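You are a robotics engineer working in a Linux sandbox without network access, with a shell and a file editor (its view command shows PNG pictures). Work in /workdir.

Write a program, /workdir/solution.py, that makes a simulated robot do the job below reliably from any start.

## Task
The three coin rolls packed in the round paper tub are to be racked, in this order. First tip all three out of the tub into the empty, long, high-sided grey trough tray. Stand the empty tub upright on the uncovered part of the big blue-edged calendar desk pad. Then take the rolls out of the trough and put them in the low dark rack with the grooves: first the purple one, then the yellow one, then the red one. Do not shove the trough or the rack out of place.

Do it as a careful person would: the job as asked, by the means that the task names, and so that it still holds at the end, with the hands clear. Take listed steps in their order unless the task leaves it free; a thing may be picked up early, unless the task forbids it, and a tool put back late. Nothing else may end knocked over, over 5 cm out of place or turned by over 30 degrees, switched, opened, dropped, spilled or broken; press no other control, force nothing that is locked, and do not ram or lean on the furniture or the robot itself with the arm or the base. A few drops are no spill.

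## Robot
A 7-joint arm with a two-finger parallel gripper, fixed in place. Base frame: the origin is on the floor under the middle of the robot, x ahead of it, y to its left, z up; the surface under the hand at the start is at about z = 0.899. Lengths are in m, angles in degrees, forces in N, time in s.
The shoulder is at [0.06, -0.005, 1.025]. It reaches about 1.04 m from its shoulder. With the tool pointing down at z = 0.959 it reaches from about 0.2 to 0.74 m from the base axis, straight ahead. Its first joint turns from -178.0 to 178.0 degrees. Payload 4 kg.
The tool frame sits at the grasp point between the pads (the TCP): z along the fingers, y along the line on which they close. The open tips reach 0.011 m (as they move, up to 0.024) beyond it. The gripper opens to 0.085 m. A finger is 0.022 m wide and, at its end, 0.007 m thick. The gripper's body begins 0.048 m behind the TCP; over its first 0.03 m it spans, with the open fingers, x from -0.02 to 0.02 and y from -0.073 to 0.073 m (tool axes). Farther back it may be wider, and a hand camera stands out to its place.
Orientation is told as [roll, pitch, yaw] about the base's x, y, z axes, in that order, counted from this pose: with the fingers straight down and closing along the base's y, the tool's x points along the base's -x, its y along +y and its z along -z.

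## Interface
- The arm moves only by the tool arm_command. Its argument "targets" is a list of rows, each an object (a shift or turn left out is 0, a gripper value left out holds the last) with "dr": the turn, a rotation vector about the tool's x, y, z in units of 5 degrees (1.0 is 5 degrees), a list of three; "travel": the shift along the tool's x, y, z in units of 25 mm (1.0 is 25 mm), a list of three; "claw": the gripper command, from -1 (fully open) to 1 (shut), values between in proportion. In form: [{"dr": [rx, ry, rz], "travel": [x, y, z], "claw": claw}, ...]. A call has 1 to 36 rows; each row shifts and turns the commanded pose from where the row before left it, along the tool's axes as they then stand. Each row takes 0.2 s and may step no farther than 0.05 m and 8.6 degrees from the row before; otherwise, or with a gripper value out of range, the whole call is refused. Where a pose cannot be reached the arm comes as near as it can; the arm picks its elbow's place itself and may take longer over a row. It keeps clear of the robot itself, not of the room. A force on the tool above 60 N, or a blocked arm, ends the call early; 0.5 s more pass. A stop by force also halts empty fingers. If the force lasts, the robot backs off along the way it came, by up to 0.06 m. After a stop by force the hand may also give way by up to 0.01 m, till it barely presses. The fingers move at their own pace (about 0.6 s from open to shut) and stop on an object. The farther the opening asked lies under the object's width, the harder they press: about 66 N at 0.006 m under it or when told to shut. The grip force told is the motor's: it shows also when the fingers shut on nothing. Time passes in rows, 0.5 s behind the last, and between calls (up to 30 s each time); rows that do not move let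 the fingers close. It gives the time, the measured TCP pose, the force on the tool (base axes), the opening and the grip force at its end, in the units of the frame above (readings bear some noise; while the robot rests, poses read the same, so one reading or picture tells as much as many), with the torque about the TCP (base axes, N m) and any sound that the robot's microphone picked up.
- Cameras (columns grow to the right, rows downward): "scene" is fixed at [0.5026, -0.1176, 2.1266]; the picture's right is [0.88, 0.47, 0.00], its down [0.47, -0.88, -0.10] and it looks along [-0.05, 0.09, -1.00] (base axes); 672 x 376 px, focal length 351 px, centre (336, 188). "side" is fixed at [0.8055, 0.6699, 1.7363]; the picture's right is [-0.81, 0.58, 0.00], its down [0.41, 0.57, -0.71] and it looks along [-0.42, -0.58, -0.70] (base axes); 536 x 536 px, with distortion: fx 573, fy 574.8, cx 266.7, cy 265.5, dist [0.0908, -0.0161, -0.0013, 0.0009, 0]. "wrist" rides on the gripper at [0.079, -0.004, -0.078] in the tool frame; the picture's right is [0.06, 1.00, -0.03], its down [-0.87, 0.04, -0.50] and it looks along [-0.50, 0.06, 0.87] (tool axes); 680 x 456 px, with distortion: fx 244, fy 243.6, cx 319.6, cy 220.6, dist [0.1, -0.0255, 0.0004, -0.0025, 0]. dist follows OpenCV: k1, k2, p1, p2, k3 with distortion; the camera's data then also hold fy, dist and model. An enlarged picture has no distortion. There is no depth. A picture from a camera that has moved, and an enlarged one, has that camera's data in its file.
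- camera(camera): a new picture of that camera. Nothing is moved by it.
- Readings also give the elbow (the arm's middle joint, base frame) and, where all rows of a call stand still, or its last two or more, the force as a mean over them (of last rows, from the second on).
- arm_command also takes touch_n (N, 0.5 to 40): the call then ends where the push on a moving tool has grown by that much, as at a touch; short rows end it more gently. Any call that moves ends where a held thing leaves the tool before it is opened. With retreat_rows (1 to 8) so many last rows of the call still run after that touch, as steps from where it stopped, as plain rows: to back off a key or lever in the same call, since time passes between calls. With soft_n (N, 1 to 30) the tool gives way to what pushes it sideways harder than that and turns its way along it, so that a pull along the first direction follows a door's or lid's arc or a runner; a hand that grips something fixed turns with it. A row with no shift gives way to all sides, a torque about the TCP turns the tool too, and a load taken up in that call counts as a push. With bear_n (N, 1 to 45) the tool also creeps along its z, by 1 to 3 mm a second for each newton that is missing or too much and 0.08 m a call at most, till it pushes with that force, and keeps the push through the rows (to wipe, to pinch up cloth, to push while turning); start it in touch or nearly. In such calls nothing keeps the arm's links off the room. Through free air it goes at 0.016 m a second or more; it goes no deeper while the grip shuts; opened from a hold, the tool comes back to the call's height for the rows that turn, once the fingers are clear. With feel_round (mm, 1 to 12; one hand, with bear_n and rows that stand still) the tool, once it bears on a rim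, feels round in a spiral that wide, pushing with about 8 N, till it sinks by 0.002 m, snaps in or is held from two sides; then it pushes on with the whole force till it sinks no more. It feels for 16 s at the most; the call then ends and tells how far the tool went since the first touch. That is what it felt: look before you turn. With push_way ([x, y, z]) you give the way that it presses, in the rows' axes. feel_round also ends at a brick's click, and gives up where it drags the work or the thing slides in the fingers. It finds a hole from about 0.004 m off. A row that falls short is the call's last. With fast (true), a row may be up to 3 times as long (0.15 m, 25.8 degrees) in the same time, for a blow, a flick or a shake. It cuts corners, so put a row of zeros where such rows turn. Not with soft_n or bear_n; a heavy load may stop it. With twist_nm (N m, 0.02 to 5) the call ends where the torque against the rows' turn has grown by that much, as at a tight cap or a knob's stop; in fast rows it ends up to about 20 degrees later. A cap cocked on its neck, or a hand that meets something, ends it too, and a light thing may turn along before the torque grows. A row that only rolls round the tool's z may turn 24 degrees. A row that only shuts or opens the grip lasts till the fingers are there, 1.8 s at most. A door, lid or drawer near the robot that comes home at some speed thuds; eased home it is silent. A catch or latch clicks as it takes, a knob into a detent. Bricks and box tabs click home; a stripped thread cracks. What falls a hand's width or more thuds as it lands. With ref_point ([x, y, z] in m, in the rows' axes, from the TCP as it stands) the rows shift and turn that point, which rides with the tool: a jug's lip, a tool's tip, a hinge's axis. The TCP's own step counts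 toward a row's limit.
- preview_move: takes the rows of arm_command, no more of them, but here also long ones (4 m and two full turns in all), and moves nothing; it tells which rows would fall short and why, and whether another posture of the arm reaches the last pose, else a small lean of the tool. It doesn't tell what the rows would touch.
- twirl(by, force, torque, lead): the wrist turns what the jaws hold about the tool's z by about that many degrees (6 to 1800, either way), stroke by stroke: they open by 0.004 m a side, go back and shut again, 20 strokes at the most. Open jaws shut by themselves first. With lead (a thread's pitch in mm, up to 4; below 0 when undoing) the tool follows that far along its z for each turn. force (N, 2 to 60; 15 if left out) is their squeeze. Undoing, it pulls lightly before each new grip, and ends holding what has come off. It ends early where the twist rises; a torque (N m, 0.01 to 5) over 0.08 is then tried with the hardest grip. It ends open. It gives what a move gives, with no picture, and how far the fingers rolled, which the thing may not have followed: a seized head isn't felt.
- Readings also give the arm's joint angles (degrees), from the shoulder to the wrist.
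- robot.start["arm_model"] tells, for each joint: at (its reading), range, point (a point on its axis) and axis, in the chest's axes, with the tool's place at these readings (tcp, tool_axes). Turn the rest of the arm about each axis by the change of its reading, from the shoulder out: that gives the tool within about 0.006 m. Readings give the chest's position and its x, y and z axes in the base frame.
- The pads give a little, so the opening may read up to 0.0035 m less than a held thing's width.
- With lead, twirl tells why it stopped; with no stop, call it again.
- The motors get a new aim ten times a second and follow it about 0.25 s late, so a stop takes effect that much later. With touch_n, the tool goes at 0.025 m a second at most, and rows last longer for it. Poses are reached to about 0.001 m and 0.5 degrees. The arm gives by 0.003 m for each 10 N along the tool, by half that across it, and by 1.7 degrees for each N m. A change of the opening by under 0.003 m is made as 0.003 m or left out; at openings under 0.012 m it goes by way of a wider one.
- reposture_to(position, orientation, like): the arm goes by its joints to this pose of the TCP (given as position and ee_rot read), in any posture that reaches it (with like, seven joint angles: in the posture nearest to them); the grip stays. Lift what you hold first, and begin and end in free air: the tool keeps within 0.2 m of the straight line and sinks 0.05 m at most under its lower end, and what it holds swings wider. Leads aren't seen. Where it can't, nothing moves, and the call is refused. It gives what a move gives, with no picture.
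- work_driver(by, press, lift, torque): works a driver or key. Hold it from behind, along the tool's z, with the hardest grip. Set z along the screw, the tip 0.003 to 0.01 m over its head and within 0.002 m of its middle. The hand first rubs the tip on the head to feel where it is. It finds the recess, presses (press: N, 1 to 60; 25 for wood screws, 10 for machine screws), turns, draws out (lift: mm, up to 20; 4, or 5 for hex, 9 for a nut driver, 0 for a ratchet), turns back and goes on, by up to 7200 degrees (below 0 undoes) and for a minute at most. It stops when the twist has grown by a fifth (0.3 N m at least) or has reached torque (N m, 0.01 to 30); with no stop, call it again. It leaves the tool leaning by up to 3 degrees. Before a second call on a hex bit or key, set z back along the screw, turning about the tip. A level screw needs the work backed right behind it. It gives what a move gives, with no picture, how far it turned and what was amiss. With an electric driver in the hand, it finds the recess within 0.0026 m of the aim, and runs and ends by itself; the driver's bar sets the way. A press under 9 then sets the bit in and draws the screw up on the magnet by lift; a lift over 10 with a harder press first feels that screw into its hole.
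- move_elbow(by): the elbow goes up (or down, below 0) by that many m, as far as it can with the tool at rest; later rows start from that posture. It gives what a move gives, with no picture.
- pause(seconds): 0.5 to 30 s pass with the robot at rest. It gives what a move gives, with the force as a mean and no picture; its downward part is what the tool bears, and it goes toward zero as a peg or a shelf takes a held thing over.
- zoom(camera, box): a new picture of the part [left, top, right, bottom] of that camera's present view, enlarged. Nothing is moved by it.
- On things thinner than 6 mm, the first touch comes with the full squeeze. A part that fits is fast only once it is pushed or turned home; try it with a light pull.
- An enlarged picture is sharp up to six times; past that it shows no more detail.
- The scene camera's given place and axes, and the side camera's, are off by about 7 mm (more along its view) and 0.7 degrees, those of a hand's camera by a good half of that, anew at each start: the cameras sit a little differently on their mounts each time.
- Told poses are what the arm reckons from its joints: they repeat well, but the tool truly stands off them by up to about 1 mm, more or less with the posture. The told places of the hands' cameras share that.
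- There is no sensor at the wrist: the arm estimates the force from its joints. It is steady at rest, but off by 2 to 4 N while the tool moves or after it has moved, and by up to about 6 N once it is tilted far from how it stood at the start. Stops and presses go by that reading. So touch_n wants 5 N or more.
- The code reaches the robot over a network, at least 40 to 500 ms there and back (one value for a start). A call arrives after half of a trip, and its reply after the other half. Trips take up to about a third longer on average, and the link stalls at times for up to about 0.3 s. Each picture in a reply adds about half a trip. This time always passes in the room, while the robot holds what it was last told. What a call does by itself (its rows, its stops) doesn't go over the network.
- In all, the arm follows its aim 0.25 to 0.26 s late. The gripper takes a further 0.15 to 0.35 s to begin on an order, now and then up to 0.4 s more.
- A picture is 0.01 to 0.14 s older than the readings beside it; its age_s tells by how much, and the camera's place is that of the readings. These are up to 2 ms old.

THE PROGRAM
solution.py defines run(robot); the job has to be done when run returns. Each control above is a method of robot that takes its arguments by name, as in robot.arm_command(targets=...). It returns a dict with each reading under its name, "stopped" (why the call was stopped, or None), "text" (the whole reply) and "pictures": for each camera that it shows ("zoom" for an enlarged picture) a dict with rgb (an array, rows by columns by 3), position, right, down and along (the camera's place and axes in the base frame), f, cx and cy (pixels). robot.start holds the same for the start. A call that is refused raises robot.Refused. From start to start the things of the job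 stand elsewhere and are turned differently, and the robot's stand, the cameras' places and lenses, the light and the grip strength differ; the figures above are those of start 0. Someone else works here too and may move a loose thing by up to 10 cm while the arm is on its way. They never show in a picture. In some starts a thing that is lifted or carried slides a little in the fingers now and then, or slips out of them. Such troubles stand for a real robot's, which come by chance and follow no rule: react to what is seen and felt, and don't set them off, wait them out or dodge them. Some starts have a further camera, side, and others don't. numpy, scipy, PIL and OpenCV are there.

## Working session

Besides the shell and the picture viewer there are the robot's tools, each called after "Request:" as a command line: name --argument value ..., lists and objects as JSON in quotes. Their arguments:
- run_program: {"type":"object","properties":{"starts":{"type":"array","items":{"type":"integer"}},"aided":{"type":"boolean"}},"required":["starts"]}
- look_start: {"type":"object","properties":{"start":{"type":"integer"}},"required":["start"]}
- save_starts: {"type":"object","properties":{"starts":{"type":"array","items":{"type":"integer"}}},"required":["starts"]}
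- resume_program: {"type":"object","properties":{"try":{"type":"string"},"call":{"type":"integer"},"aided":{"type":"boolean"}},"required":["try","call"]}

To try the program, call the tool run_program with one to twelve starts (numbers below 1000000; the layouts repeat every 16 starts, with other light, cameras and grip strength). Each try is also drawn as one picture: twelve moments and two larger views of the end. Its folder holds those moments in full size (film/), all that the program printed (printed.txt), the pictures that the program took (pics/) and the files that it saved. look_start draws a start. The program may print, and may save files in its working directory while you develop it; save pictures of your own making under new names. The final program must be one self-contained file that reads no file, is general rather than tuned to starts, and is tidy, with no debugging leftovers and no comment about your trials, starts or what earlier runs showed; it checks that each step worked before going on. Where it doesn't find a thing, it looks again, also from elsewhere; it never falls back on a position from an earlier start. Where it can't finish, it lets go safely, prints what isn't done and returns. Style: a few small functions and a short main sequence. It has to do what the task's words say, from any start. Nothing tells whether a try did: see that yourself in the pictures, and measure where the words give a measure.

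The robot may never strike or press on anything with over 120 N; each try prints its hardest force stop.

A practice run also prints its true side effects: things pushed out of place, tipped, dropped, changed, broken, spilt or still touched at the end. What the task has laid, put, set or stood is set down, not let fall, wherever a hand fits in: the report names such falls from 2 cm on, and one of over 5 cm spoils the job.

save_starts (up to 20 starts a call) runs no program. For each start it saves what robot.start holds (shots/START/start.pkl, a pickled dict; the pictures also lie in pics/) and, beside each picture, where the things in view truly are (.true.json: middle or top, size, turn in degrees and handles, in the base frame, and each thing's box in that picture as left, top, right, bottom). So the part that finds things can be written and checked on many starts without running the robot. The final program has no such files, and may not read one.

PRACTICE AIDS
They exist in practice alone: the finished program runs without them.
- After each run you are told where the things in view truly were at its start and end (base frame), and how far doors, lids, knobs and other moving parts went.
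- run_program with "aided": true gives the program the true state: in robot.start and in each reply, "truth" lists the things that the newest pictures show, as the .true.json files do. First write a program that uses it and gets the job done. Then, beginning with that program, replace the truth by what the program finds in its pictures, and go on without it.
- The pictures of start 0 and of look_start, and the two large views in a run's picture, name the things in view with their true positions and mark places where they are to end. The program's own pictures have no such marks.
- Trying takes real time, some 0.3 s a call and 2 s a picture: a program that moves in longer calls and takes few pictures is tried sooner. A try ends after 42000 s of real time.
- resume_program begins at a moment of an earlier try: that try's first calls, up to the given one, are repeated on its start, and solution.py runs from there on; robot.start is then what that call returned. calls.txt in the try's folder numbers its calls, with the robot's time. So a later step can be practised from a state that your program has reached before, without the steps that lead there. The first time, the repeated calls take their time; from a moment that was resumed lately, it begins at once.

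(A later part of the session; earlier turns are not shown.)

```bash
cd /workdir && wc -l dev/main.py && sed -n 1,420p dev/main.py
```

```text
1065 dev/main.py
"""Tip three coin rolls from a tub into a trough, stand the tub on the desk pad, rack the rolls.

Lengths are in metres and angles in degrees. A pose is (position, rotation matrix) of the tool.
"""
import itertools
from collections import namedtuple

import cv2
import numpy as np
from scipy.optimize import least_squares
from scipy.spatial.transform import Rotation as Rot

Thing = namedtuple("Thing", "name length width height least_match")
Kind = namedtuple("Kind", "name length radius hues saturation")
Place = namedtuple("Place", "foot yaw")
Roll = namedtuple("Roll", "kind centre axis")
Style = namedtuple("Style", "endwise firm leans shifts depths plays")
Grasp = namedtuple("Grasp", "pose opening width endwise held firm")

TUB = Thing("tub", 0.105, 0.105, 0.069, 1.45)
TROUGH = Thing("trough", 0.300, 0.142, 0.049, 1.75)
RACK = Thing("rack", 0.300, 0.125, 0.018, 2.1)
KINDS = (Kind("purple", 0.057, 0.0130, (-112, -40), 0.135),
         Kind("yellow", 0.060, 0.0117, (32, 80), 0.22),
         Kind("red", 0.069, 0.0107, (-30, 30), 0.28))
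WALL, FLOOR, PAD, RIB, GROOVE = 0.003, 0.004, 0.003, 0.012, 0.037
ROUGH_COUNTER, FLYING_LEVEL, CARRYING_HEIGHT = 0.9, 1.12, 0.092
UP = np.array([0.0, 0.0, 1.0])
SHOULDER = np.array([0.06, 0.0, 0.0])
DOWN = np.diag([-1.0, 1.0, -1.0])
CELL = 0.003


class Trouble(Exception):
    """A step of the job cannot be done."""


# ---------------------------------------------------------------- geometry

def heading(angle):
    return np.array([np.cos(np.radians(angle)), np.sin(np.radians(angle)), 0.0])


def bearing(v):
    return np.degrees(np.arctan2(v[1], v[0]))


def wrap(angle, low=-180, span=360):
    return (angle - low) % span + low


def heading_towards(angle, v):
    """The heading at that angle or its opposite, whichever is nearer to v."""
    return heading(wrap(angle, bearing(v) - 90, 180))


def turn(axis, angle):
    return Rot.from_rotvec(angle * np.asarray(axis, float), degrees=True).as_matrix()


def at_height(p, z):
    return np.array([p[0], p[1], z])


def apart(a, b):
    return np.linalg.norm((a - b)[..., :2], axis=-1)


def raised(pose, by):
    return pose[0] + by * UP, pose[1]


def backed(pose, by):
    return pose[0] - by * pose[1][:, 2], pose[1]


def local(points, place):
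    return (points - place.foot) @ turn(UP, place.yaw)


def same_place(a, b):
    return apart(a.foot, b.foot) < 0.009 and abs(wrap(a.yaw - b.yaw, -90, 180)) < 2.3


def azimuth(p):
    return bearing(p - SHOULDER)


def leaning(R):
    """The rotation vector that takes the tool from pointing straight down to pointing as R does."""
    axis = np.cross(-UP, R[:, 2])
    return axis * np.arctan2(np.linalg.norm(axis), -R[2, 2]) / (np.linalg.norm(axis) + 1e-12)


def wrist_angle(pose):
    p, R = pose
    return wrap(bearing(Rot.from_rotvec(-leaning(R)).apply(R[:, 0])) - azimuth(p))


def path(start, goal):
    """Poses on the straight line from start to goal that do not wind up the wrist."""
    a, b = (np.r_[p, wrist_angle((p, R)), leaning(R)] for p, R in (start, goal))
    return [(x[:3], Rot.from_rotvec(x[4:]).as_matrix() @ turn(UP, azimuth(x[:3]) + x[3] - 180) @ DOWN)
            for x in np.linspace(a, b, int(abs(b[3] - a[3]) / 45) + 2)[1:]]


def aloft(pose):
    """The pose drawn in to an easy reach and raised clear of all that stands on the counter."""
    p, R = pose
    return at_height(SHOULDER + min(apart(p, SHOULDER), 0.58) * heading(azimuth(p)), max(p[2], FLYING_LEVEL)), R


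# ---------------------------------------------------------------- the arm

class Arm:
    """Moves the tool through poses in the base frame."""

    def __init__(self, robot):
        self.robot, self.reply, self.holding = robot, robot.start, False
        self.pose = self.taken_at = self.measured()

    def went_through(self, reply):
        self.reply = reply
        self.holding &= (reply["grip_width"] > 0.002 and reply["grasp_force"] > 3
                         and "left the tool" not in (reply["stopped"] or ""))
        return not reply["stopped"]

    def measured(self):
        rotation = Rot.from_euler("xyz", self.reply["ee_rot"], degrees=True).as_matrix()
        return np.array(self.reply["position"]), rotation @ DOWN

    def rows(self, way, step, angle):
        (p, R), rows = self.pose, []
        for q, Q in way:
            spin = Rot.from_matrix(R.T @ Q).as_rotvec(degrees=True)
            count = int(max(np.linalg.norm(q - p) / step, np.linalg.norm(spin) / angle)) + 1
            for _ in range(count):
                rows.append({"dr": (spin / count / 5).tolist(),
                             "travel": (R.T @ (q - p) / count / 0.025).tolist()})
                R = R @ turn(spin, 1 / count)
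            p, R = q, Q
        return rows

    def preview(self, way):
        return self.robot.preview_move(targets=self.rows(way, 9, 999))["text"]

    def reaches(self, way):
        return "fall short" not in self.preview(way)

    def follow(self, way, step=0.035, angle=7, **options):
        """Go through the poses; tells whether the last one was reached."""
        rows = self.rows(way, step, angle)
        for i in range(0, len(rows), 36):
            if not self.went_through(self.robot.arm_command(targets=rows[i:i + 36], **options)):
                break
        arrived = not self.reply["stopped"] and np.linalg.norm(self.measured()[0] - way[-1][0]) < 0.006
        self.pose = way[-1] if arrived else self.measured()
        return arrived

    def feel(self, pose):
        """Go gently to the pose or to the first touch; tells how far short of it the tool is."""
        self.follow([pose], step=0.01, touch_n=8)
        return np.linalg.norm(self.pose[0] - pose[0])

    def rise(self, z):
        if self.pose[0][2] < z - 0.002:
            self.follow([raised(self.pose, z - self.pose[0][2])], step=0.02)

    def swing(self, pose):
        """Go high through the air to the pose, if it can be by the joints, which leaves the elbow up."""
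        self.follow([aloft(self.pose)])
        self.rise(FLYING_LEVEL - 0.01)
        try:
            self.went_through(self.robot.reposture_to(
                position=pose[0].tolist(), like=[azimuth(pose[0]), 20, 0, 80, 0, 90, wrist_angle(pose)],
                orientation=Rot.from_matrix(pose[1] @ DOWN).as_euler("xyz", degrees=True).tolist()))
            self.pose = self.measured()
        except self.robot.Refused:
            pass

    def fly(self, pose):
        """Go to the pose from above; tells whether that worked."""
        if "no clear posture" in self.preview(path(self.pose, pose)):
            return False
        self.swing(aloft(pose))
        way = path(self.pose, aloft(pose)) + [pose]
        return self.reaches(way) and self.follow(way)

    def set_fingers(self, width):
        self.went_through(self.robot.arm_command(targets=[{"claw": max(float(1 - width / 0.0425), -1)}]))

    def open(self, width):
        self.holding = False
        self.set_fingers(width)

    def close(self, width=0.0):
        """Close the fingers, at most to width; gives the width of what they hold, or 0."""
        self.holding, self.taken_at = True, self.pose
        self.set_fingers(width)
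        return self.reply["grip_width"] * self.holding

    def carry(self, way, **options):
        """Follow the way only as long as the hand holds something."""
        if not self.holding:
            return False
        arrived = self.follow(way, **options)
        if not self.holding:
            print(f"What the hand held slipped out at {self.reply['clock']:.0f} s.")
        return arrived

    def set_down(self, pose):
        """Lower what is held until it touches, about at the pose, and let go; False if it was lost before."""
        if self.carry([raised(pose, 0.03)]) or self.holding:
            self.feel(raised(pose, -0.004))
        kept = self.holding
        self.open(self.reply["grip_width"] + 0.011)
        return kept

    def put_back(self):
        self.carry(path(self.pose, raised(self.taken_at, 0.08)), step=0.025)
        self.set_down(self.taken_at)


# ---------------------------------------------------------------- pictures

class View:
    """A picture with its camera; mount is a shift and a turn that correct the camera's data."""

    def __init__(self, picture, mount=np.zeros(6), on_hand=True):
        axes = np.array([picture["right"], picture["down"], picture["along"]]).T
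        self.picture, self.on_hand = picture, on_hand
        self.origin = np.array(picture["position"]) + axes @ mount[:3]
        self.axes = axes @ Rot.from_rotvec(mount[3:]).as_matrix()
        self.lens = np.array([[picture["f"], 0, picture["cx"]],
                              [0, picture.get("fy", picture["f"]), picture["cy"]], [0, 0, 1.0]])
        self.dist = np.array(picture.get("dist", np.zeros(5)), float)

    def image(self):
        return np.log(self.picture["rgb"].astype(np.float32) + 12)

    def sample(self, points):
        """Log colours at a 2D array of points; NaN outside the picture and behind the fingers."""
        x, y, depth = np.moveaxis((points - self.origin) @ self.axes, -1, 0)
        x, y = x / depth, y / depth
        k1, k2, p1, p2, _ = self.dist
        r = x * x + y * y
        u = x * (1 + k1 * r + k2 * r * r) + 2 * p1 * x * y + p2 * (r + 2 * x * x)
        v = y * (1 + k1 * r + k2 * r * r) + 2 * p2 * x * y + p1 * (r + 2 * y * y)
        hidden = (depth < 0) | (r > 3) | (self.on_hand & (y > 0.27))
        u = np.where(hidden, -9, u * self.lens[0, 0] + self.lens[0, 2]).astype(np.float32)
        v = np.where(hidden, -9, v * self.lens[1, 1] + self.lens[1, 2]).astype(np.float32)
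        return cv2.remap(self.image(), u, v, cv2.INTER_LINEAR, borderValue=(np.nan,) * 3)

    def flat(self, points):
        """Coordinates of points in the ideal picture of focal length 1."""
        inner = (points - self.origin) @ self.axes
        return inner[:, :2] / inner[:, 2:]

    def on_plane(self, flat, z):
        rays = np.c_[flat, np.ones(len(flat))] @ self.axes.T
        return self.origin + rays * ((z - self.origin[2]) / rays[:, 2])[:, None]


def appearance(image):
    """Brightness, hue and saturation of log colours, all relative to the light surfaces."""
    light = image.mean(-1)
    tint = image - light[..., None]
    usable = image.max(-1) < np.log(262)
    level = np.percentile(light[usable], 75)
    red, green, blue = np.moveaxis(tint - np.median(tint[usable & (light > level - 0.3)], axis=0), -1, 0)
    a, b = 0.816 * (red - (green + blue) / 2), 0.707 * (green - blue)
    return light - level, np.degrees(np.arctan2(b, a)), np.hypot(a, b)


def top_view(views, centre, half, cell=CELL):
    """A level grid of points round centre and the log colours that the views show there."""
    xs, ys = (np.arange(-h, h, cell) for h in half)
    points = centre + np.stack(np.meshgrid(xs, ys, [0.0], indexing="ij"), -1)[:, :, 0]
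    image = views[0].sample(points)
    for view in views[1:]:
        image = np.where(np.isnan(image), view.sample(points), image)
    return points, image


def blur(image, sigma, unseen=0.0):
    return cv2.GaussianBlur(np.nan_to_num(image, nan=unseen).astype(np.float32), (0, 0), sigma)


def blobs(mask):
    """The connected parts of a mask, as arrays of (row, column), largest first."""
    count, labels, stats, _ = cv2.connectedComponentsWithStats(mask.astype(np.uint8))
    order = 1 + np.argsort(-stats[1:count, cv2.CC_STAT_AREA])
    return [np.argwhere(labels == i) for i in order[:10] if stats[i, cv2.CC_STAT_AREA] > 20]


def outline(thing):
    """Points on a thing's rim and their outward normals, about the middle of its foot."""
    if thing is TUB:
        normals = np.array([heading(a) for a in range(0, 360, 3)])
        return normals * thing.width / 2, normals
    half = np.array([thing.length, thing.width]) / 2
    sides = [(half[k % 2] * heading(90 * k) + t * heading(90 * k + 90), heading(90 * k))
             for k in range(4) for t in np.arange(0.005 - half[1 - k % 2], half[1 - k % 2] - 0.004, CELL)]
    return tuple(np.array(part) for part in zip(*sides))


def search(thing, views, centre, half, avoid=()):
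    """The best match of a thing's outline and inside near centre: its score and its place."""
    points, image = top_view(views, centre + thing.height * UP, half)
    light, hue, saturation = appearance(image)
    gx, gy = np.gradient(cv2.GaussianBlur(light, (0, 0), 0.6))
    power = gx * gx + gy * gy + 0.02 ** 2
    straight, slanted = blur((gx * gx - gy * gy) / power, 0.8), blur(2 * gx * gy / power, 0.8)
    around = 0.4 * ((light > -0.35) & (saturation < 0.2))
    if thing is TUB:
        inside = sum(np.minimum(8 * blur(coloured(kind, hue, saturation), 3), 1) for kind in KINDS)
        inside *= 0.05 if views[0].on_hand else 0.3
    elif thing is RACK:
        inside = 0.6 * ((light < -0.6) & (saturation < 0.2))
    else:
        inside = 0.6 * ((light > -0.9) & (saturation < 0.15)) - 0.5 * np.hypot(straight, slanted)
    allowed = np.all([np.isfinite(light)] + [apart(points, p) > 0.06 for p in avoid], axis=0)
    size = int(np.hypot(thing.length, thing.width) / 2 / CELL) + 7

    def gather(field, offsets, weights=1.0):
        kernel = np.zeros((2 * size + 1,) * 2, np.float32)
        np.add.at(kernel, tuple(np.round(offsets[:, :2] / CELL).astype(int).T + size), weights)
        return cv2.filter2D(field.astype(np.float32), -1, kernel / len(offsets), borderType=cv2.BORDER_CONSTANT)

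    matches = []
    for yaw in [0] if thing is TUB else range(0, 180, 4):
        rim, normals = (part @ turn(UP, yaw).T for part in outline(thing))
        nx, ny, _ = normals.T
        score = allowed * (gather(straight, rim, nx * nx - ny * ny) + gather(slanted, rim, 2 * nx * ny)
                           + gather(inside, np.vstack([0.15 * rim, 0.35 * rim, 0.55 * rim]))
                           + gather(around, rim + 0.015 * normals))
        best = np.unravel_index(score.argmax(), score.shape)
        matches.append((score[best], Place(at_height(points[best], centre[2]), yaw)))
    return max(matches, key=lambda match: match[0])


def refine(thing, view, place, steps=(0.0015, 0.0004)):
    """Shift a thing's outline onto the picture's edges: the place, and the share that is on one."""
    offsets = 0.0004 * np.arange(-60, 61)
    for step in steps:
        rim, normals = (part @ turn(UP, place.yaw).T for part in outline(thing))
        facing_away = ((view.origin - place.foot - rim) * normals).sum(1) < 0
        points = place.foot + rim + np.outer(facing_away | (thing is TUB), thing.height * UP)
        profiles = blur(view.sample(points[:, None] + offsets[:, None] * normals[:, None]).mean(-1), 1.5, np.nan)
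        reach = 3 if thing is TUB else 7
        rise = np.roll(profiles, -reach, axis=1) - np.roll(profiles, reach, axis=1)
        contrast = rise.clip(0) / 2 if thing is TUB else np.abs(rise) / 3
        votes = np.nan_to_num(contrast / (contrast + 0.1))
        moves = step * np.array(list(itertools.product(range(-7, 8), range(-7, 8), range(-4, 5))))
        moves[:, 2] *= 0 if thing is TUB else 8
        effects = np.c_[normals[:, :2], np.cross(rim, normals)[:, 2]]
        tally = votes[np.arange(len(rim)), np.clip(np.round(moves @ effects.T / 0.0004).astype(int) + 60, 0, 120)]
        best = tally.sum(1).argmax()
        place = Place(place.foot + np.r_[moves[best, :2], 0], place.yaw + np.degrees(moves[best, 2]))
    return place, np.mean(tally[best] > 0.25)


def bare_pad_spot(views, centre, half):
    """A roomy point of the light, bare area that lies within a long blue edge, or None."""
    points, image = top_view(views, centre, half)
    light, hue, saturation = appearance(image)
    bare = (blur(light, 1, -2) > -0.3) & (saturation < 0.2)
    room = cv2.distanceTransform(np.pad(bare, 1).astype(np.uint8), cv2.DIST_L2, 5)[1:-1, 1:-1] * CELL
    areas = blobs(room > 0.07)
    for edge in blobs((saturation > 0.25) & (hue > -175) & (hue < -115)):
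        gaps = [np.linalg.norm(area - edge.mean(0), axis=1).min() * CELL for area in areas]
        if np.ptp(edge, axis=0).max() * CELL > 0.16 and min(gaps, default=1) < 0.14:
            area = tuple(areas[np.argmin(gaps)].T)
            off_middle = apart(points[area], points[area].mean(0))
            return points[area][np.argmax(np.minimum(room[area], 0.1) - 0.2 * off_middle)]
    return None


def calibrate(pictures, spot):
    """The height of the printed surface round spot and the hand camera's mount, or None."""
    features = []
    for view in map(View, pictures):
        points, image = top_view([view], spot, (0.16, 0.16), 0.0007)
        detail = image.mean(-1) - cv2.GaussianBlur(image.mean(-1), (0, 0), 6)
        keys, marks = cv2.SIFT_create(2500, contrastThreshold=0.02).detectAndCompute(
            np.clip(128 + 400 * np.nan_to_num(detail), 0, 255).astype(np.uint8), None)
        if len(keys) < 20:
            return None
        where = points[0, 0] + 0.0007 * np.array([(key.pt[1], key.pt[0], 0) for key in keys])
        features.append((where, marks, view.flat(where)))
    pairs = []
    for (i, a), (j, b) in itertools.combinations(enumerate(features), 2):
        near = (apart(a[0][:, None], b[0]) < 0.035).astype(np.uint8)
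        matches = [m[0] for m in cv2.BFMatcher().knnMatch(a[1], b[1], 2, mask=near)
                   if len(m) == 2 and m[0].distance < 0.7 * m[1].distance]
        pairs.append((i, a[2][[m.queryIdx for m in matches]], j, b[2][[m.trainIdx for m in matches]]))

    def misfit(x):
        views = [View(picture, x[1:]) for picture in pictures]
        gaps = [views[j].flat(views[i].on_plane(a, x[0])) - b for i, a, j, b in pairs]
        return np.r_[250 * np.vstack(gaps).ravel(), x[1:4] / 0.003, x[4:] / 0.004]

    x = np.r_[spot[2], np.zeros(6)]
    for scale in (5, 1.5, 0.6):
        fit = least_squares(misfit, x, loss="cauchy", f_scale=scale, x_scale=1e-3)
        x = fit.x
    agreeing = (np.abs(fit.fun[:-6]).reshape(-1, 2).max(1, initial=0) < 1).sum()
    return (x[0], x[1:]) if agreeing >= 40 else None


def coloured(kind, hue, saturation):
    return (saturation > kind.saturation) & (hue > kind.hues[0]) & (hue < kind.hues[1])


def patches(kind, view):
    """The areas of a picture that have a roll's colour, as flat coordinates."""
    _, hue, saturation = appearance(blur(view.image(), 0.8))
    mask = cv2.morphologyEx(coloured(kind, hue, saturation).astype(np.uint8), cv2.MORPH_OPEN, np.ones((3, 3)))
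    mask = cv2.morphologyEx(mask, cv2.MORPH_CLOSE, np.ones((5, 5)))
    return [cv2.undistortPoints(blob[:, None, ::-1].astype(float), view.lens, view.dist)[:, 0]
```

```bash
cd /workdir && sed -n 420,780p dev/main.py
```

```text
    return [cv2.undistortPoints(blob[:, None, ::-1].astype(float), view.lens, view.dist)[:, 0]
            for blob in blobs(mask) if len(blob) > 80]


def long_axis(points):
    return np.linalg.svd(points - points.mean(0), full_matrices=False)[2][0]


def fit_roll(kind, sightings, rest):
    """Fit a cylinder to (view, patch) pairs, level at height rest if it can: the roll, the share that fits."""
    directions = np.array([heading(a)[:2] for a in range(0, 360, 10)]).T
    ring = np.radians(np.arange(0, 360, 6))[:, None]
    extents = [(patch @ directions).max(0) for _, patch in sightings]

    def roll_of(x, y, yaw, rise=0.0, pitch=0.0):
        return Roll(kind, rest * UP + np.array([x, y, rise]) / 1000, turn(heading(yaw - 90), pitch) @ heading(yaw))

    def misfit(numbers):
        _, centre, axis = roll_of(*numbers)
        side = heading(numbers[2] + 90)
        normals, gaps = np.cos(ring) * side + np.sin(ring) * np.cross(axis, side), []
        for (view, _), extent in zip(sightings, extents):
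            front = kind.radius * normals[normals @ (view.origin - centre) > 0]
            ends = centre + np.vstack([front + axis * kind.length / 2, front - axis * kind.length / 2])
            gaps.append((extent - (view.flat(ends) @ directions).max(0)) * ((centre - view.origin) @ view.axes[:, 2]))
        gaps = 1000 * np.concatenate(gaps)
        return np.r_[np.where(gaps < 0, 0.6, 1.0) * gaps, numbers[3:] / 4]

    view, patch = sightings[0]
    seen = view.on_plane(patch, rest + kind.radius / 2)
    level, fits = np.r_[1000 * seen.mean(0)[:2], bearing(long_axis(seen))], []
    foot = view.on_plane(patch, rest + kind.length / 2).mean(0)
    standing = np.r_[1000 * foot[:2], level[2], 1000 * (kind.length / 2 - kind.radius), 90]
    for numbers in (level, np.r_[level, 0, 0], standing):
        for scale in (3, 1):
            fit = least_squares(misfit, numbers, loss="cauchy", f_scale=scale)
            numbers = fit.x
        if roll_of(*numbers).centre[2] > rest - 0.003:
            fits.append((roll_of(*numbers), np.mean(np.abs(fit.fun) < 1.5)))
    return max(fits, key=lambda fit: fit[1] + 0.2 * (fit is fits[0]))


# ---------------------------------------------------------------- the workplace

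class Workplace:
    """The arm, its cameras and what they have found."""

    def __init__(self, robot):
        self.robot, self.arm = robot, Arm(robot)
        self.counter, self.mount, self.places, self.rolls = ROUGH_COUNTER, np.zeros(6), {}, {}
        self.pinch = None
        self.first_view = View(robot.start["pictures"]["scene"], on_hand=False)
        (p, R), wrist = self.arm.pose, robot.start["pictures"]["wrist"]
        self.camera = R.T @ (wrist["position"] - p)
        self.squint = np.degrees(np.arcsin(-R[:, 0] @ wrist["along"])) - 12

    def view(self, camera="wrist"):
        picture = self.robot.camera(camera=camera)["pictures"][camera]
        return View(picture, self.mount) if camera == "wrist" else View(picture, on_hand=False)

    def look(self, target, yaw, distance=0.22, slant=0):
        """A hand picture of target, from above or slanting along yaw, or as nearly so as can be."""
        self.arm.rise(self.counter + 0.11)
        outward = np.cross(heading(azimuth(target)), UP)
        for lean, side in itertools.product((0, 12, 24, 36), (0, 180)):
            frame = turn(outward, lean) @ turn(UP, yaw + side) @ turn([0, -1, 0], slant)
            R = frame @ DOWN @ turn([0, 1, 0], self.squint)
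            if self.arm.fly((target + distance * frame[:, 2] - R @ self.camera, R)):
                return self.view()
        raise Trouble("the hand camera cannot get over the place to be looked at")

    def overviews(self):
        """Sets of views that cover the counter, each from somewhere else, with the area covered."""
        area = np.array([0.45, 0.0, self.counter]), (0.4, 0.85)
        yield [self.view("scene")], *area
        yield [self.look(at_height(SHOULDER + 0.48 * heading(angle), self.counter), angle - 180, 0.34)
               for angle in (50, 15, -20, -55)], *area
        yield [self.view("scene")], *area

    def best_match(self, thing, views, *area):
        """The likeliest place in the views or in the first picture, where the arm hid other parts."""
        return max((search(thing, v, *area) for v in (views, [self.first_view])), key=lambda match: match[0])[1]

    def guesses(self, thing):
        """Likely places of a thing: where it last was, then the best matches in overviews."""
        if thing in self.places:
            yield self.places[thing]
        for views, centre, half in self.overviews():
            avoid = [self.best_match(RACK, views, centre, half).foot] if thing is TROUGH else []
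            for _ in range(2):
                place = self.best_match(thing, views, centre, half, avoid)
                avoid.append(place.foot)
                yield place

    def spot(self, thing, view, near):
        """Note where a hand picture shows the thing, close to near; tells whether it does."""
        score, place = search(thing, [view], at_height(near, self.counter), (0.12 + thing.length / 2,) * 2)
        doubt, spacing = {TUB: (0.018, 60), TROUGH: (0.012, 180), RACK: (GROOVE, 180)}[thing]
        shifts = [0] + [doubt * heading(place.yaw + angle) for angle in range(0, 360, spacing)]
        fits = [refine(thing, view, place._replace(foot=place.foot + shift)) for shift in shifts]
        place, share = max(fits, key=lambda fit: fit[1])
        if score + share < thing.least_match:
            return False
        self.places[thing] = place
        return True

    def locate(self, thing):
        """Find a thing from close above; gives the picture."""
        for attempt, guess in enumerate(self.guesses(thing)):
            distance = (0.19 if thing is TUB else 0.22) + 0.01 * attempt
            for _ in range(3):
                outward = azimuth(guess.foot)
                yaw = outward - 50 if thing is TUB else wrap(guess.yaw + 90, outward - 270, 180)
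                view = self.look(at_height(guess.foot, self.counter + thing.height), yaw, distance)
                if not self.spot(thing, view, guess.foot):
                    break
                if apart(self.places[thing].foot, guess.foot) < 0.04:
                    return view
                guess = self.places[thing]
        raise Trouble(f"the {thing.name} was not found")

    def still_there(self, thing):
        """Whether a hand picture from here shows the thing's edges where it was found."""
        view, place = self.view(), self.places[thing]
        least = 0.5 if thing is TUB else 0.25
        if thing is TROUGH:  # mostly hidden by the held tub, so no place nearby may fit better
            least = max(least, 0.9 * refine(thing, view, place)[1])
        return refine(thing, view, place, steps=[0.0007])[1] > least

    def pad_spots(self):
        """A bare spot of the desk pad from each overview that shows one."""
        for views, centre, half in self.overviews():
            spot = bare_pad_spot(views, centre + PAD * UP, half)
            if spot is not None:
                yield spot
        raise Trouble("the desk pad was not found")

    def survey(self):
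        """Take the counter's height and the hand camera's mount from the desk pad's print."""
        looks = ((-215, 0.05, 0.2, -5), (-130, 0, 0.31, 12), (-45, -0.03, 0.25, 38))
        for spot in self.pad_spots():
            outward = azimuth(spot)
            result = calibrate([self.look(spot + shift * heading(outward), outward + side, distance, slant).picture
                                for side, shift, distance, slant in looks], spot)
            if result:
                self.counter, self.mount = result[0] - PAD, result[1]
                return

    def holder(self, point):
        """The tray that a point lies over, or None."""
        for tray in (TROUGH, RACK):
            if tray in self.places and beyond(tray, self.places[tray], point) < 0:
                return tray
        return None

    def rest(self, kind, point):
        """The height of the middle of a roll that lies flat at point."""
        return self.counter + kind.radius + (FLOOR if self.holder(point) else 0)

    def sighting(self, kind, view, near, within):
        """The largest patch of a roll's colour that lies within some distance of near, or None."""
        for patch in patches(kind, view):
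            if apart(view.on_plane(patch, near[2]).mean(0), near) < within:
                return view, patch
        return None

    def note_rolls(self, view, near):
        """Note the rolls that a picture shows in the same tray as near, or else close to it."""
        tray, sightings = self.holder(near), {}
        for kind in KINDS:
            for patch in patches(kind, view):
                where = view.on_plane(patch, self.counter + 0.02).mean(0)
                if self.holder(where) is tray and (tray or apart(where, near) < 0.08):
                    roll, share = fit_roll(kind, [(view, patch)], self.rest(kind, where))
                    if share > (0.3 if tray else 0.75):
                        self.rolls[kind], sightings[kind] = roll, (view, patch)
                        break
        return sightings

    def roll_guesses(self, kind):
        """Where a roll last was, the two trays, then wherever its colour has newly appeared."""
        if kind in self.rolls:
            yield self.rolls[kind].centre
        yield self.places[TROUGH].foot
        yield self.places[RACK].foot
        for views, centre, half in self.overviews():
            (points, now), (_, before) = (top_view(v, centre + 0.02 * UP, half) for v in (views, [self.first_view]))
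            old = blur(coloured(kind, *appearance(before)[1:]), 2 + 4 * views[0].on_hand) > 0.05
            for blob in blobs(coloured(kind, *appearance(now)[1:]) & ~old)[:3]:
                yield points[tuple(blob.T)].mean(0)

    def find_roll(self, kind):
        """Look until a roll is seen; gives the sightings of it and its neighbours."""
        for guess in self.roll_guesses(kind):
            tray = self.holder(guess)
            view = self.locate(tray) if tray else self.look(guess, azimuth(guess) - 180)
            sightings = self.note_rolls(view, self.places[tray].foot if tray else guess)
            if kind in sightings:
                return sightings
        raise Trouble(f"the {kind.name} roll was not found")

    def besides(self, kind):
        return [roll for roll in self.rolls.values() if roll.kind is not kind]

    def is_racked(self, kind):
        roll, rack = self.rolls[kind], self.places[RACK]
        along, across, _ = local(roll.centre, rack)
        return (self.holder(roll.centre) is RACK and abs(roll.axis @ heading(rack.yaw)) < 0.2 and abs(across) < 0.035
                and abs(along % GROOVE - GROOVE / 2) < 0.011)

    def clearance(self, points, target, rolls=()):
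        """How far points stay from the counter, trays and rolls, coming down beside target."""
        gaps = [points[:, 2] - self.counter - (FLOOR if self.holder(target) else 0)]
        for tray in {TROUGH, RACK} & set(self.places):
            along, _, height = local(points, self.places[tray]).T
            out = beyond(tray, self.places[tray], points)
            gaps.append(np.maximum(-out - WALL if self.holder(target) is tray else out, height - tray.height))
            if tray is RACK and self.holder(target) is RACK:
                gaps.append(np.maximum(np.abs(wrap(along, -GROOVE / 2, GROOVE)) - WALL / 2, height - RIB))
        for kind, centre, axis in rolls:
            along = (points - centre) @ axis
            off = points - centre - np.outer(along, axis)
            off[:, 2] = np.maximum(off[:, 2], 0)
            gaps.append(np.maximum(np.abs(along) - kind.length / 2, np.linalg.norm(off, axis=1) - kind.radius))
        return np.min(gaps)


def beyond(tray, place, points):
    """How far points lie outside a tray's outline (negative inside)."""
    return (np.abs(local(points, place)[..., :2]) - [tray.length / 2, tray.width / 2]).max(-1)


# ---------------------------------------------------------------- the hand's shape

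def fingertip(width):
    """How far the fingertips reach beyond the TCP at an opening."""
    return np.sqrt(0.0575 ** 2 - (width / 2 - 0.0057) ** 2) - 0.033


def fingers(width):
    sections = [(0, 0.0075, 0.011)] + [(back, 0.0145, 0.011) for back in (0.007, 0.015, 0.023, 0.031, 0.039)]
    sections += [(0.043, 0.023, 0.0195), (0.05, 0.034, 0.0195)]
    return np.array([(x * half, side * (width / 2 + y * thick), fingertip(width) - back)
                     for back, thick, half in sections
                     for x in (-1, -0.5, 0, 0.5, 1) for y in (0, 0.5, 1) for side in (-1, 1)])


HAND_BODY = np.vstack([list(itertools.product(*box)) for box in (
    ((-0.02, 0.02), (-0.073, 0.073), (-0.048, -0.078)),
    ((0.07, 0.11), (-0.022, 0.022), (-0.078, -0.118)),
    ((-0.05, 0.04), (-0.045, 0.045), (-0.078, -0.115)),
    ((-0.05, 0.09), (-0.045, 0.045), (-0.15, -0.3)))])


def placed(points, pose):
    return points @ pose[1].T + pose[0]


# ---------------------------------------------------------------- the tub

def rim_pinch(slant):
    """The tool's pose that pinches the wall opposite the lip, in the rim's frame (x towards the lip)."""
    tangent = heading(90)
    up_wall = turn(tangent, -7) @ UP
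    y = np.cross(tangent, up_wall)
    z = turn(y, slant) @ -up_wall
    x = np.cross(y, z)
    corner = 0.049 * heading(180) - 0.031 * up_wall + 0.001 * tangent
    return corner + 0.011 * x - fingertip(0) * z, np.c_[x, y, z]


def holding(pinch, rim, rotation):
    """The tool's pose when the pinched tub has its rim's middle at rim, turned by rotation."""
    return rim + rotation @ pinch[0], rotation @ pinch[1]


def pouring_way(work, pinch, veer):
    """Poses that tip the tub over its lip, as low in the trough as is clear of the walls."""
    trough = work.places[TROUGH]
    direction = wrap(trough.yaw, -150, 90)
    lengthwise = abs(wrap(direction - trough.yaw, -90, 180)) < 45
    aim = trough.foot + 0.05 * heading(direction)
    run_ups = (0.07, 0.07, 0.095, 0.12) if lengthwise else (0.05, 0.05, 0.058, 0.065)
    shell = np.array([(0.056 - 0.2 * depth) * heading(a) - depth * UP
                      for a in range(0, 360, 10) for depth in np.linspace(0, TUB.height, 12)])
    way = []
    for tilt in (0, 20, 40, 60, 72, 82, 90, 97, 107, 115):
        rotation = turn(UP, direction + veer) @ turn([0, 1, 0], tilt)
        lip = aim - heading(direction + veer) * np.interp(tilt, (0, 85, 100, 115), run_ups)
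        for height in np.arange(np.interp(tilt, (0, 30, 60, 82), (0.15, 0.125, 0.08, 0.03)), 0.2, 0.002):
            rim = lip + height * UP - TUB.width / 2 * rotation[:, 0]
            pose = holding(pinch, rim, rotation)
            solid = np.vstack([placed(shell, (rim, rotation)), placed(np.vstack([fingers(0), HAND_BODY]), pose)])
            if work.clearance(solid, trough.foot) > 0.008:
                break
        way.append(pose)
    return way


def packing(work, view, foot):
    """The bearing of the rolls that lie in the tub, or None if it is empty."""
    inside, total = foot + 0.025 * UP, 0j
    for kind in KINDS:
        sighting = work.sighting(kind, view, inside, 0.04)
        if sighting:
            seen = view.on_plane(sighting[1], inside[2])
            total += np.sqrt(len(seen)) * np.exp(2j * np.radians(bearing(long_axis(seen))))
    return np.degrees(np.angle(total)) / 2 if total else None


def tub_plans(work, packed):
    """Ways to handle the tub, best first: the pinch, the pose that takes it, and the pour."""
    foot = work.places[TUB].foot
    facing = azimuth(foot) - 40 if packed is None else wrap(packed + 90, azimuth(foot) - 130, 180)
    for skew, slant, veer in itertools.product((0, 180, -25, 25, -60, 60), (33, 41, 24), (0, -10)):
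        pinch = rim_pinch(slant)
        pose = holding(pinch, foot + TUB.height * UP, turn(UP, facing + skew))
        if work.clearance(placed(np.vstack([fingers(0.019), HAND_BODY]), pose), foot) > 0.003:
            pour = [raised(pose, 0.08)] * 2 if packed is None else pouring_way(work, pinch, veer)
            yield pinch, pose, pour
            yield pinch, pose, pour[:-1]


def take_tub(work, packed):
    """Pinch the tub's wall in a way that lets it be tipped, and lift it; gives the pour, or None."""
    arm, foot = work.arm, work.places[TUB].foot
    arm.open(0.019)
    for pinch, pose, pour in tub_plans(work, packed):
        hover, lifted = (foot + TUB.height * UP - pose[1] @ [0.03, 0.02, 0.125], pose[1]), raised(pose, 0.08)
        if arm.fly(hover) and arm.reaches([pose, lifted] + path(lifted, pour[0]) + pour[1:]):
            work.pinch = pinch
            break
    else:
        raise Trouble("the tub cannot be handled where it stands")
    if work.still_there(TUB):
        arm.follow([(pose[0] + 0.05 * UP + 0.12 * at_height(pose[0] - foot, 0), pose[1])])
        if arm.feel(pose) < 0.01:
            arm.close()
        if arm.carry([lifted], step=0.015):
            return pour
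        arm.open(0.018)
    return None


def held_tub(work):
    """The place of the upright tub in the hand."""
    offset, rotation = work.pinch
    return Place(placed(-offset @ rotation, work.arm.pose) - TUB.height * UP, 0)


def tip_out(work, pour):
    """Tip the held tub, slowly where the rolls leave it, and right it; tells whether it is empty."""
    arm = work.arm
    if arm.carry(pour[1:6], angle=5):
        arm.carry(pour[6:], step=0.008, angle=0.5)
    return (arm.carry([raised(arm.pose, 0.04), raised(pour[3], 0.04), pour[0]])
            and packing(work, work.view(), held_tub(work).foot) is None)


def empty_tub(work):
    """Tip the rolls into the trough. If that is not possible at once, put the tub back and start anew."""
```

```bash
cd /workdir && sed -n 780,1100p dev/main.py
```

```text
    """Tip the rolls into the trough. If that is not possible at once, put the tub back and start anew."""
    arm, doubted = work.arm, None
    for _ in range(6):
        work.locate(TROUGH)
        packed = packing(work, work.locate(TUB), work.places[TUB].foot)
        if packed is None:
            return
        pour = take_tub(work, packed)
        if not pour:
            continue
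        if arm.carry(path(arm.pose, pour[0]), step=0.025, angle=6):
            if not (work.still_there(TROUGH) or doubted and same_place(doubted, work.places[TROUGH])):
                doubted = work.places[TROUGH]
            elif tip_out(work, pour):
                return
        arm.put_back()
        work.places[TUB] = held_tub(work)
    raise Trouble("the tub could not be emptied")


def stand_tub(work):
    """Act and look until the empty tub has been set down on the bare pad and is seen standing there."""
    arm, spot = work.arm, next(work.pad_spots())
    for _ in range(5):
        stood = False
        if arm.holding or take_tub(work, None):
            stand = holding(work.pinch, spot + TUB.height * UP, turn(UP, azimuth(spot) - 80))
            arm.carry(path(arm.pose, raised(stand, 0.06)))
            stood = arm.set_down(stand)
            work.places[TUB] = held_tub(work)
        if packing(work, work.locate(TUB), work.places[TUB].foot) is not None:
            empty_tub(work)
        elif stood and apart(work.places[TUB].foot, spot) < 0.03:
            return
    raise Trouble("the tub could not be stood on the pad")


# ---------------------------------------------------------------- the rolls

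ROOMY = ((0.007, 0), (0.004, 0), (0.005, -0.002), (0.005, 0.002))
STYLES = (Style(True, True, (8, 16, 26), (0.003, 0.006), (0.006, 0.003), ROOMY),
          Style(False, True, (12,), (0.01,), (0.006, 0.003, 0.0015), ROOMY),
          Style(False, False, (12, 24, 34, 44), (0.012,), (0.002, -0.001), ((0.0015, 0),)))


def both_ways(amounts):
    return [0] + [sign * amount for amount in amounts for sign in (-1, 1)]


def best_first(options):
    return [option for _, option in sorted(options, key=lambda pair: -pair[0])]


def frames(axis, endwise, leans):
    """Tool rotations that close on a roll's ends or sides, each with its lean about the roll."""
    down = axis * axis[2] - UP
    for sign, lean in itertools.product((1, -1), both_ways(leans)):
        z = turn(axis, lean) @ down / np.linalg.norm(down)
        y = sign * (axis if endwise else np.cross(axis, z))
        yield np.c_[np.cross(y, z), y, z], lean


def upright_frame(position, axis, endwise):
    """Of the two frames without a lean, the one that keeps the wrist nearer the middle of its range."""
    return min((R for R, _ in frames(axis, endwise, ())), key=lambda R: abs(wrist_angle((position, R))))


def awkwardness(work, pose):
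    """A cost for hanging the hand's body low, stretching the arm far or winding the wrist to its end."""
    low = work.counter + 0.1 - placed(HAND_BODY, pose)[:, 2].min()
    far = apart(backed(pose, 0.23)[0], SHOULDER) - 0.62
    return 0.02 * max(low, 0) + 0.03 * max(far, 0) + 1e-4 * max(abs(wrist_angle(pose)) - 150, 0)


def grasps(work, kind):
    """The grasps of a roll that are clear of everything else, best first."""
    roll, others, options = work.rolls[kind], work.besides(kind), []
    for style in STYLES:
        if options and not style.firm:
            break
        width = kind.length if style.endwise else 2 * kind.radius
        for play, slide in style.plays:
            hand = np.vstack([fingers(width + 2 * play), fingers(width), HAND_BODY])
            for (R, lean), shift, depth in itertools.product(
                    frames(roll.axis, style.endwise, style.leans), both_ways(style.shifts), style.depths):
                held = np.array([shift, 0, fingertip(width) - depth])
                pose = roll.centre - R @ held + slide * R[:, 1], R
                gap = work.clearance(placed(hand, pose), roll.centre, others)
                if gap > (0.0005 if style.firm else -0.007):
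                    merit = (min(gap, 0.004 if style.firm else 0.001) + 0.3 * (play - abs(slide) + depth)
                             + 0.001 * style.endwise - 0.1 * abs(shift) - 3e-5 * abs(lean) - awkwardness(work, pose))
                    options.append((merit, Grasp(pose, width + 2 * play, width, style.endwise, held, style.firm)))
    return best_first(options)


def lies_free(work, kind):
    return any(grasp.firm for grasp in grasps(work, kind))


def groove_poses(work, kind, grasp, racked):
    """Tool poses that lay the held roll in a free groove, best first."""
    rack, options = work.places[RACK], []
    hand = np.vstack([fingers(grasp.width), fingers(grasp.width + 0.01), HAND_BODY])
    for offset in GROOVE * (np.arange(8) - 3.5):
        centre = rack.foot + offset * heading(rack.yaw) + (FLOOR + kind.radius) * UP
        if any(apart(roll.centre, centre) < 0.03 for roll in racked):
            continue
        for R, lean in frames(heading(rack.yaw + 90), grasp.endwise, (12, 24, 36)):
            pose = centre - R @ grasp.held, R
            gap = work.clearance(placed(hand, pose), centre, racked)
            if gap > -0.006:
                merit = (min(gap, 0.003) - 0.3 * offset ** 2 - 0.01 * apart(centre, SHOULDER) - 5e-5 * abs(lean)
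                         - 1e-5 * abs(wrist_angle(pose) - wrist_angle(grasp.pose)) - awkwardness(work, pose))
                options.append((merit, pose))
    return best_first(options)


def carry_over_groove(work, kind, grasp):
    """Bring the held roll over the best groove within reach; gives the pose that lays it in."""
    arm = work.arm
    for goal in groove_poses(work, kind, grasp, work.besides(kind))[:40]:
        way = path(arm.pose, at_carrying_height(work, goal))
        if arm.reaches(way + [goal]):
            arm.carry(way, step=0.03)
            return goal
    raise Trouble("no groove is within reach")


def choose_grasp(work, kind, sightings):
    """Hover over a roll and fit the rolls again from there; gives the best grasp, or None."""
    arm = work.arm
    first = next((g for g in grasps(work, kind)[:200]
                  if arm.fly(raised(backed(g.pose, 0.06), 0.035)) and arm.reaches([g.pose])), None)
    if not first:
        return None
    arm.open(first.opening if first.endwise else 0.07)
    view = work.view()
    for other, sighting in sightings.items():
        centre = work.rolls[other].centre
        second = work.sighting(other, view, centre, 0.03)
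        roll, share = fit_roll(other, [sighting, second], work.rest(other, centre)) if second else (None, 0)
        if share > 0.5:
            work.rolls[other] = roll
        elif other is kind:
            return None
    return next((g for g in grasps(work, kind)
                 if g.pose[1][:, 1] @ first.pose[1][:, 1] > 0.9 and arm.reaches([g.pose])), None)


def take_roll(arm, grasp):
    """Close the hand on a roll, lightly if only the fingertips reach it; tells whether it holds it as planned."""
    arm.open(grasp.opening)
    arm.follow([backed(grasp.pose, 0.06)])
    if arm.feel(grasp.pose) < 0.007:
        arm.follow([grasp.pose])
        if abs(arm.close(0.0 if grasp.firm else grasp.width - 0.0035) - grasp.width) < 0.005:
            return True
    arm.open(grasp.opening)
    arm.follow([backed(arm.pose, 0.02)])
    return False


def at_carrying_height(work, pose):
    return at_height(pose[0], work.counter + CARRYING_HEIGHT), pose[1]


def lay_down(work, kind, grasp, goal):
    """Set the held roll down and note where it is; tells whether it stayed in the hand until then."""
    arm = work.arm
    laid = arm.set_down(goal)
    work.rolls[kind] = work.rolls[kind]._replace(centre=placed(grasp.held, arm.pose))
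    arm.follow([backed(arm.pose, 0.02)])
    return laid


def lay_in_rack(work, kind, grasp):
    """Carry the held roll to a groove; tells whether it was set down there."""
    arm, goal = work.arm, work.arm.taken_at
    if arm.carry([at_carrying_height(work, arm.pose)], step=0.015):
        goal = carry_over_groove(work, kind, grasp)
        if arm.holding and not work.still_there(RACK):
            work.note_rolls(work.locate(RACK), work.places[RACK].foot)
            goal = carry_over_groove(work, kind, grasp)
    return lay_down(work, kind, grasp, goal)


def lay_flat(work, roll):
    """Take a roll that stands on end by its top, and tilt it until it lies down towards the trough's middle."""
    arm, ahead = work.arm, heading(bearing(work.places[TROUGH].foot - roll.centre))
    edge = roll.centre + roll.kind.radius * ahead - (roll.kind.length / 2 - 0.002) * UP
    top = roll.centre + (roll.kind.length / 2 + 0.011) * UP
    R = upright_frame(top, ahead, False)
    tilts = [turn(np.cross(UP, ahead), angle) for angle in (15, 30, 45)]
    width = 2 * roll.kind.radius
    if arm.fly((top + 0.07 * UP, R)) and take_roll(arm, Grasp((top, R), width + 0.02, width, False, None, True)):
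        arm.carry([(edge + tilt @ (top + 0.002 * UP - edge), tilt @ R) for tilt in tilts], angle=4)
        arm.open(width + 0.01)


def lay_aside(work, kind, grasp, crowded):
    """Lay the held roll crosswise in the half of the trough that is away from the crowded spot."""
    arm, (middle, yaw) = work.arm, work.places[TROUGH]
    spots = [middle + along * heading_towards(yaw, middle - crowded) for along in (0.1, 0.04, 0.02, 0)]
    spot = max(spots, key=lambda spot: min([0.059] + [apart(spot, roll.centre) for roll in work.besides(kind)]))
    R = upright_frame(spot, heading(yaw + 90), grasp.endwise)
    goal = at_height(spot, work.rest(kind, spot)) - R @ grasp.held, R
    if arm.carry([at_carrying_height(work, arm.pose)], step=0.015):
        arm.carry(path(arm.pose, at_carrying_height(work, goal)), step=0.03)
    lay_down(work, kind, grasp, goal)


def draw_out(work, roll):
    """Bring the lightly held roll, just off the floor, a little towards the trough's middle."""
    arm, inward = work.arm, work.places[TROUGH].foot - roll.centre
    across = 0.028 * heading_towards(bearing(roll.axis) + 90, inward)
    shift = across + np.clip(roll.axis @ inward, -0.025, 0.025) * at_height(roll.axis, 0)
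    p, R = arm.measured()
    if arm.carry([(p + 0.005 * UP + part, R) for part in (0.1 * across, across, shift)], step=0.008):
        arm.feel((p + shift, R))
    arm.open(2 * roll.kind.radius + 0.003)
    arm.follow([backed(arm.pose, 0.02)])


def make_room(work, kind, sightings):
    """Move one of the rolls round a hemmed-in one: a neighbour that lies free, or else the innermost."""
    crowded, middle = work.rolls[kind].centre, work.places[TROUGH].foot
    near = [other for other in sightings if apart(work.rolls[other].centre, crowded) < 0.12 and grasps(work, other)]
    free = [other for other in near if other is not kind and lies_free(work, other)]
    moved = min(free or near, key=lambda other: apart(work.rolls[other].centre, middle), default=kind)
    grasp = choose_grasp(work, moved, sightings)
    if not (grasp and take_roll(work.arm, grasp)):
        return
    if grasp.firm:
        lay_aside(work, moved, grasp, crowded)
    else:
        draw_out(work, work.rolls[moved])


def rack_roll(work, kind):
    """Look and act until the roll has been set down in a groove and is seen lying there."""
    hemmed_in = laid = False
    for _ in range(14):
        sightings = work.find_roll(kind)
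        roll = work.rolls[kind]
        if abs(roll.axis[2]) > 0.9:
            lay_flat(work, roll)
        elif laid and work.is_racked(kind):
            return
        elif work.holder(roll.centre) is TROUGH and (hemmed_in or not lies_free(work, kind)):
            make_room(work, kind, sightings)
            hemmed_in = False
        else:
            grasp = choose_grasp(work, kind, sightings)
            hemmed_in = grasp and not take_roll(work.arm, grasp)
            if work.arm.holding:
                laid = lay_in_rack(work, kind, grasp)
    raise Trouble(f"the {kind.name} roll could not be racked")


def rack_rolls(work):
    """Rack the rolls in their order, then lay back any that the last picture shows out of its groove."""
    work.locate(RACK)
    for kind in KINDS:
        rack_roll(work, kind)
    for kind in KINDS:
        if not work.is_racked(kind):
            rack_roll(work, kind)


# ---------------------------------------------------------------- the job

def run(robot):
    work = Workplace(robot)
    steps = [("measuring the counter", Workplace.survey),
             ("tipping the rolls into the trough", empty_tub),
             ("standing the tub on the desk pad", stand_tub),
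             ("racking the rolls", rack_rolls)]
    for done, (_, step) in enumerate(steps):
        try:
            step(work)
        except (Trouble, robot.Refused) as trouble:
            print(f"Stopped: {trouble}. Not done: {', '.join(name for name, _ in steps[done:])}.")
            break
    if work.arm.holding:
        work.arm.put_back()
    work.arm.rise(work.counter + 0.13)
```

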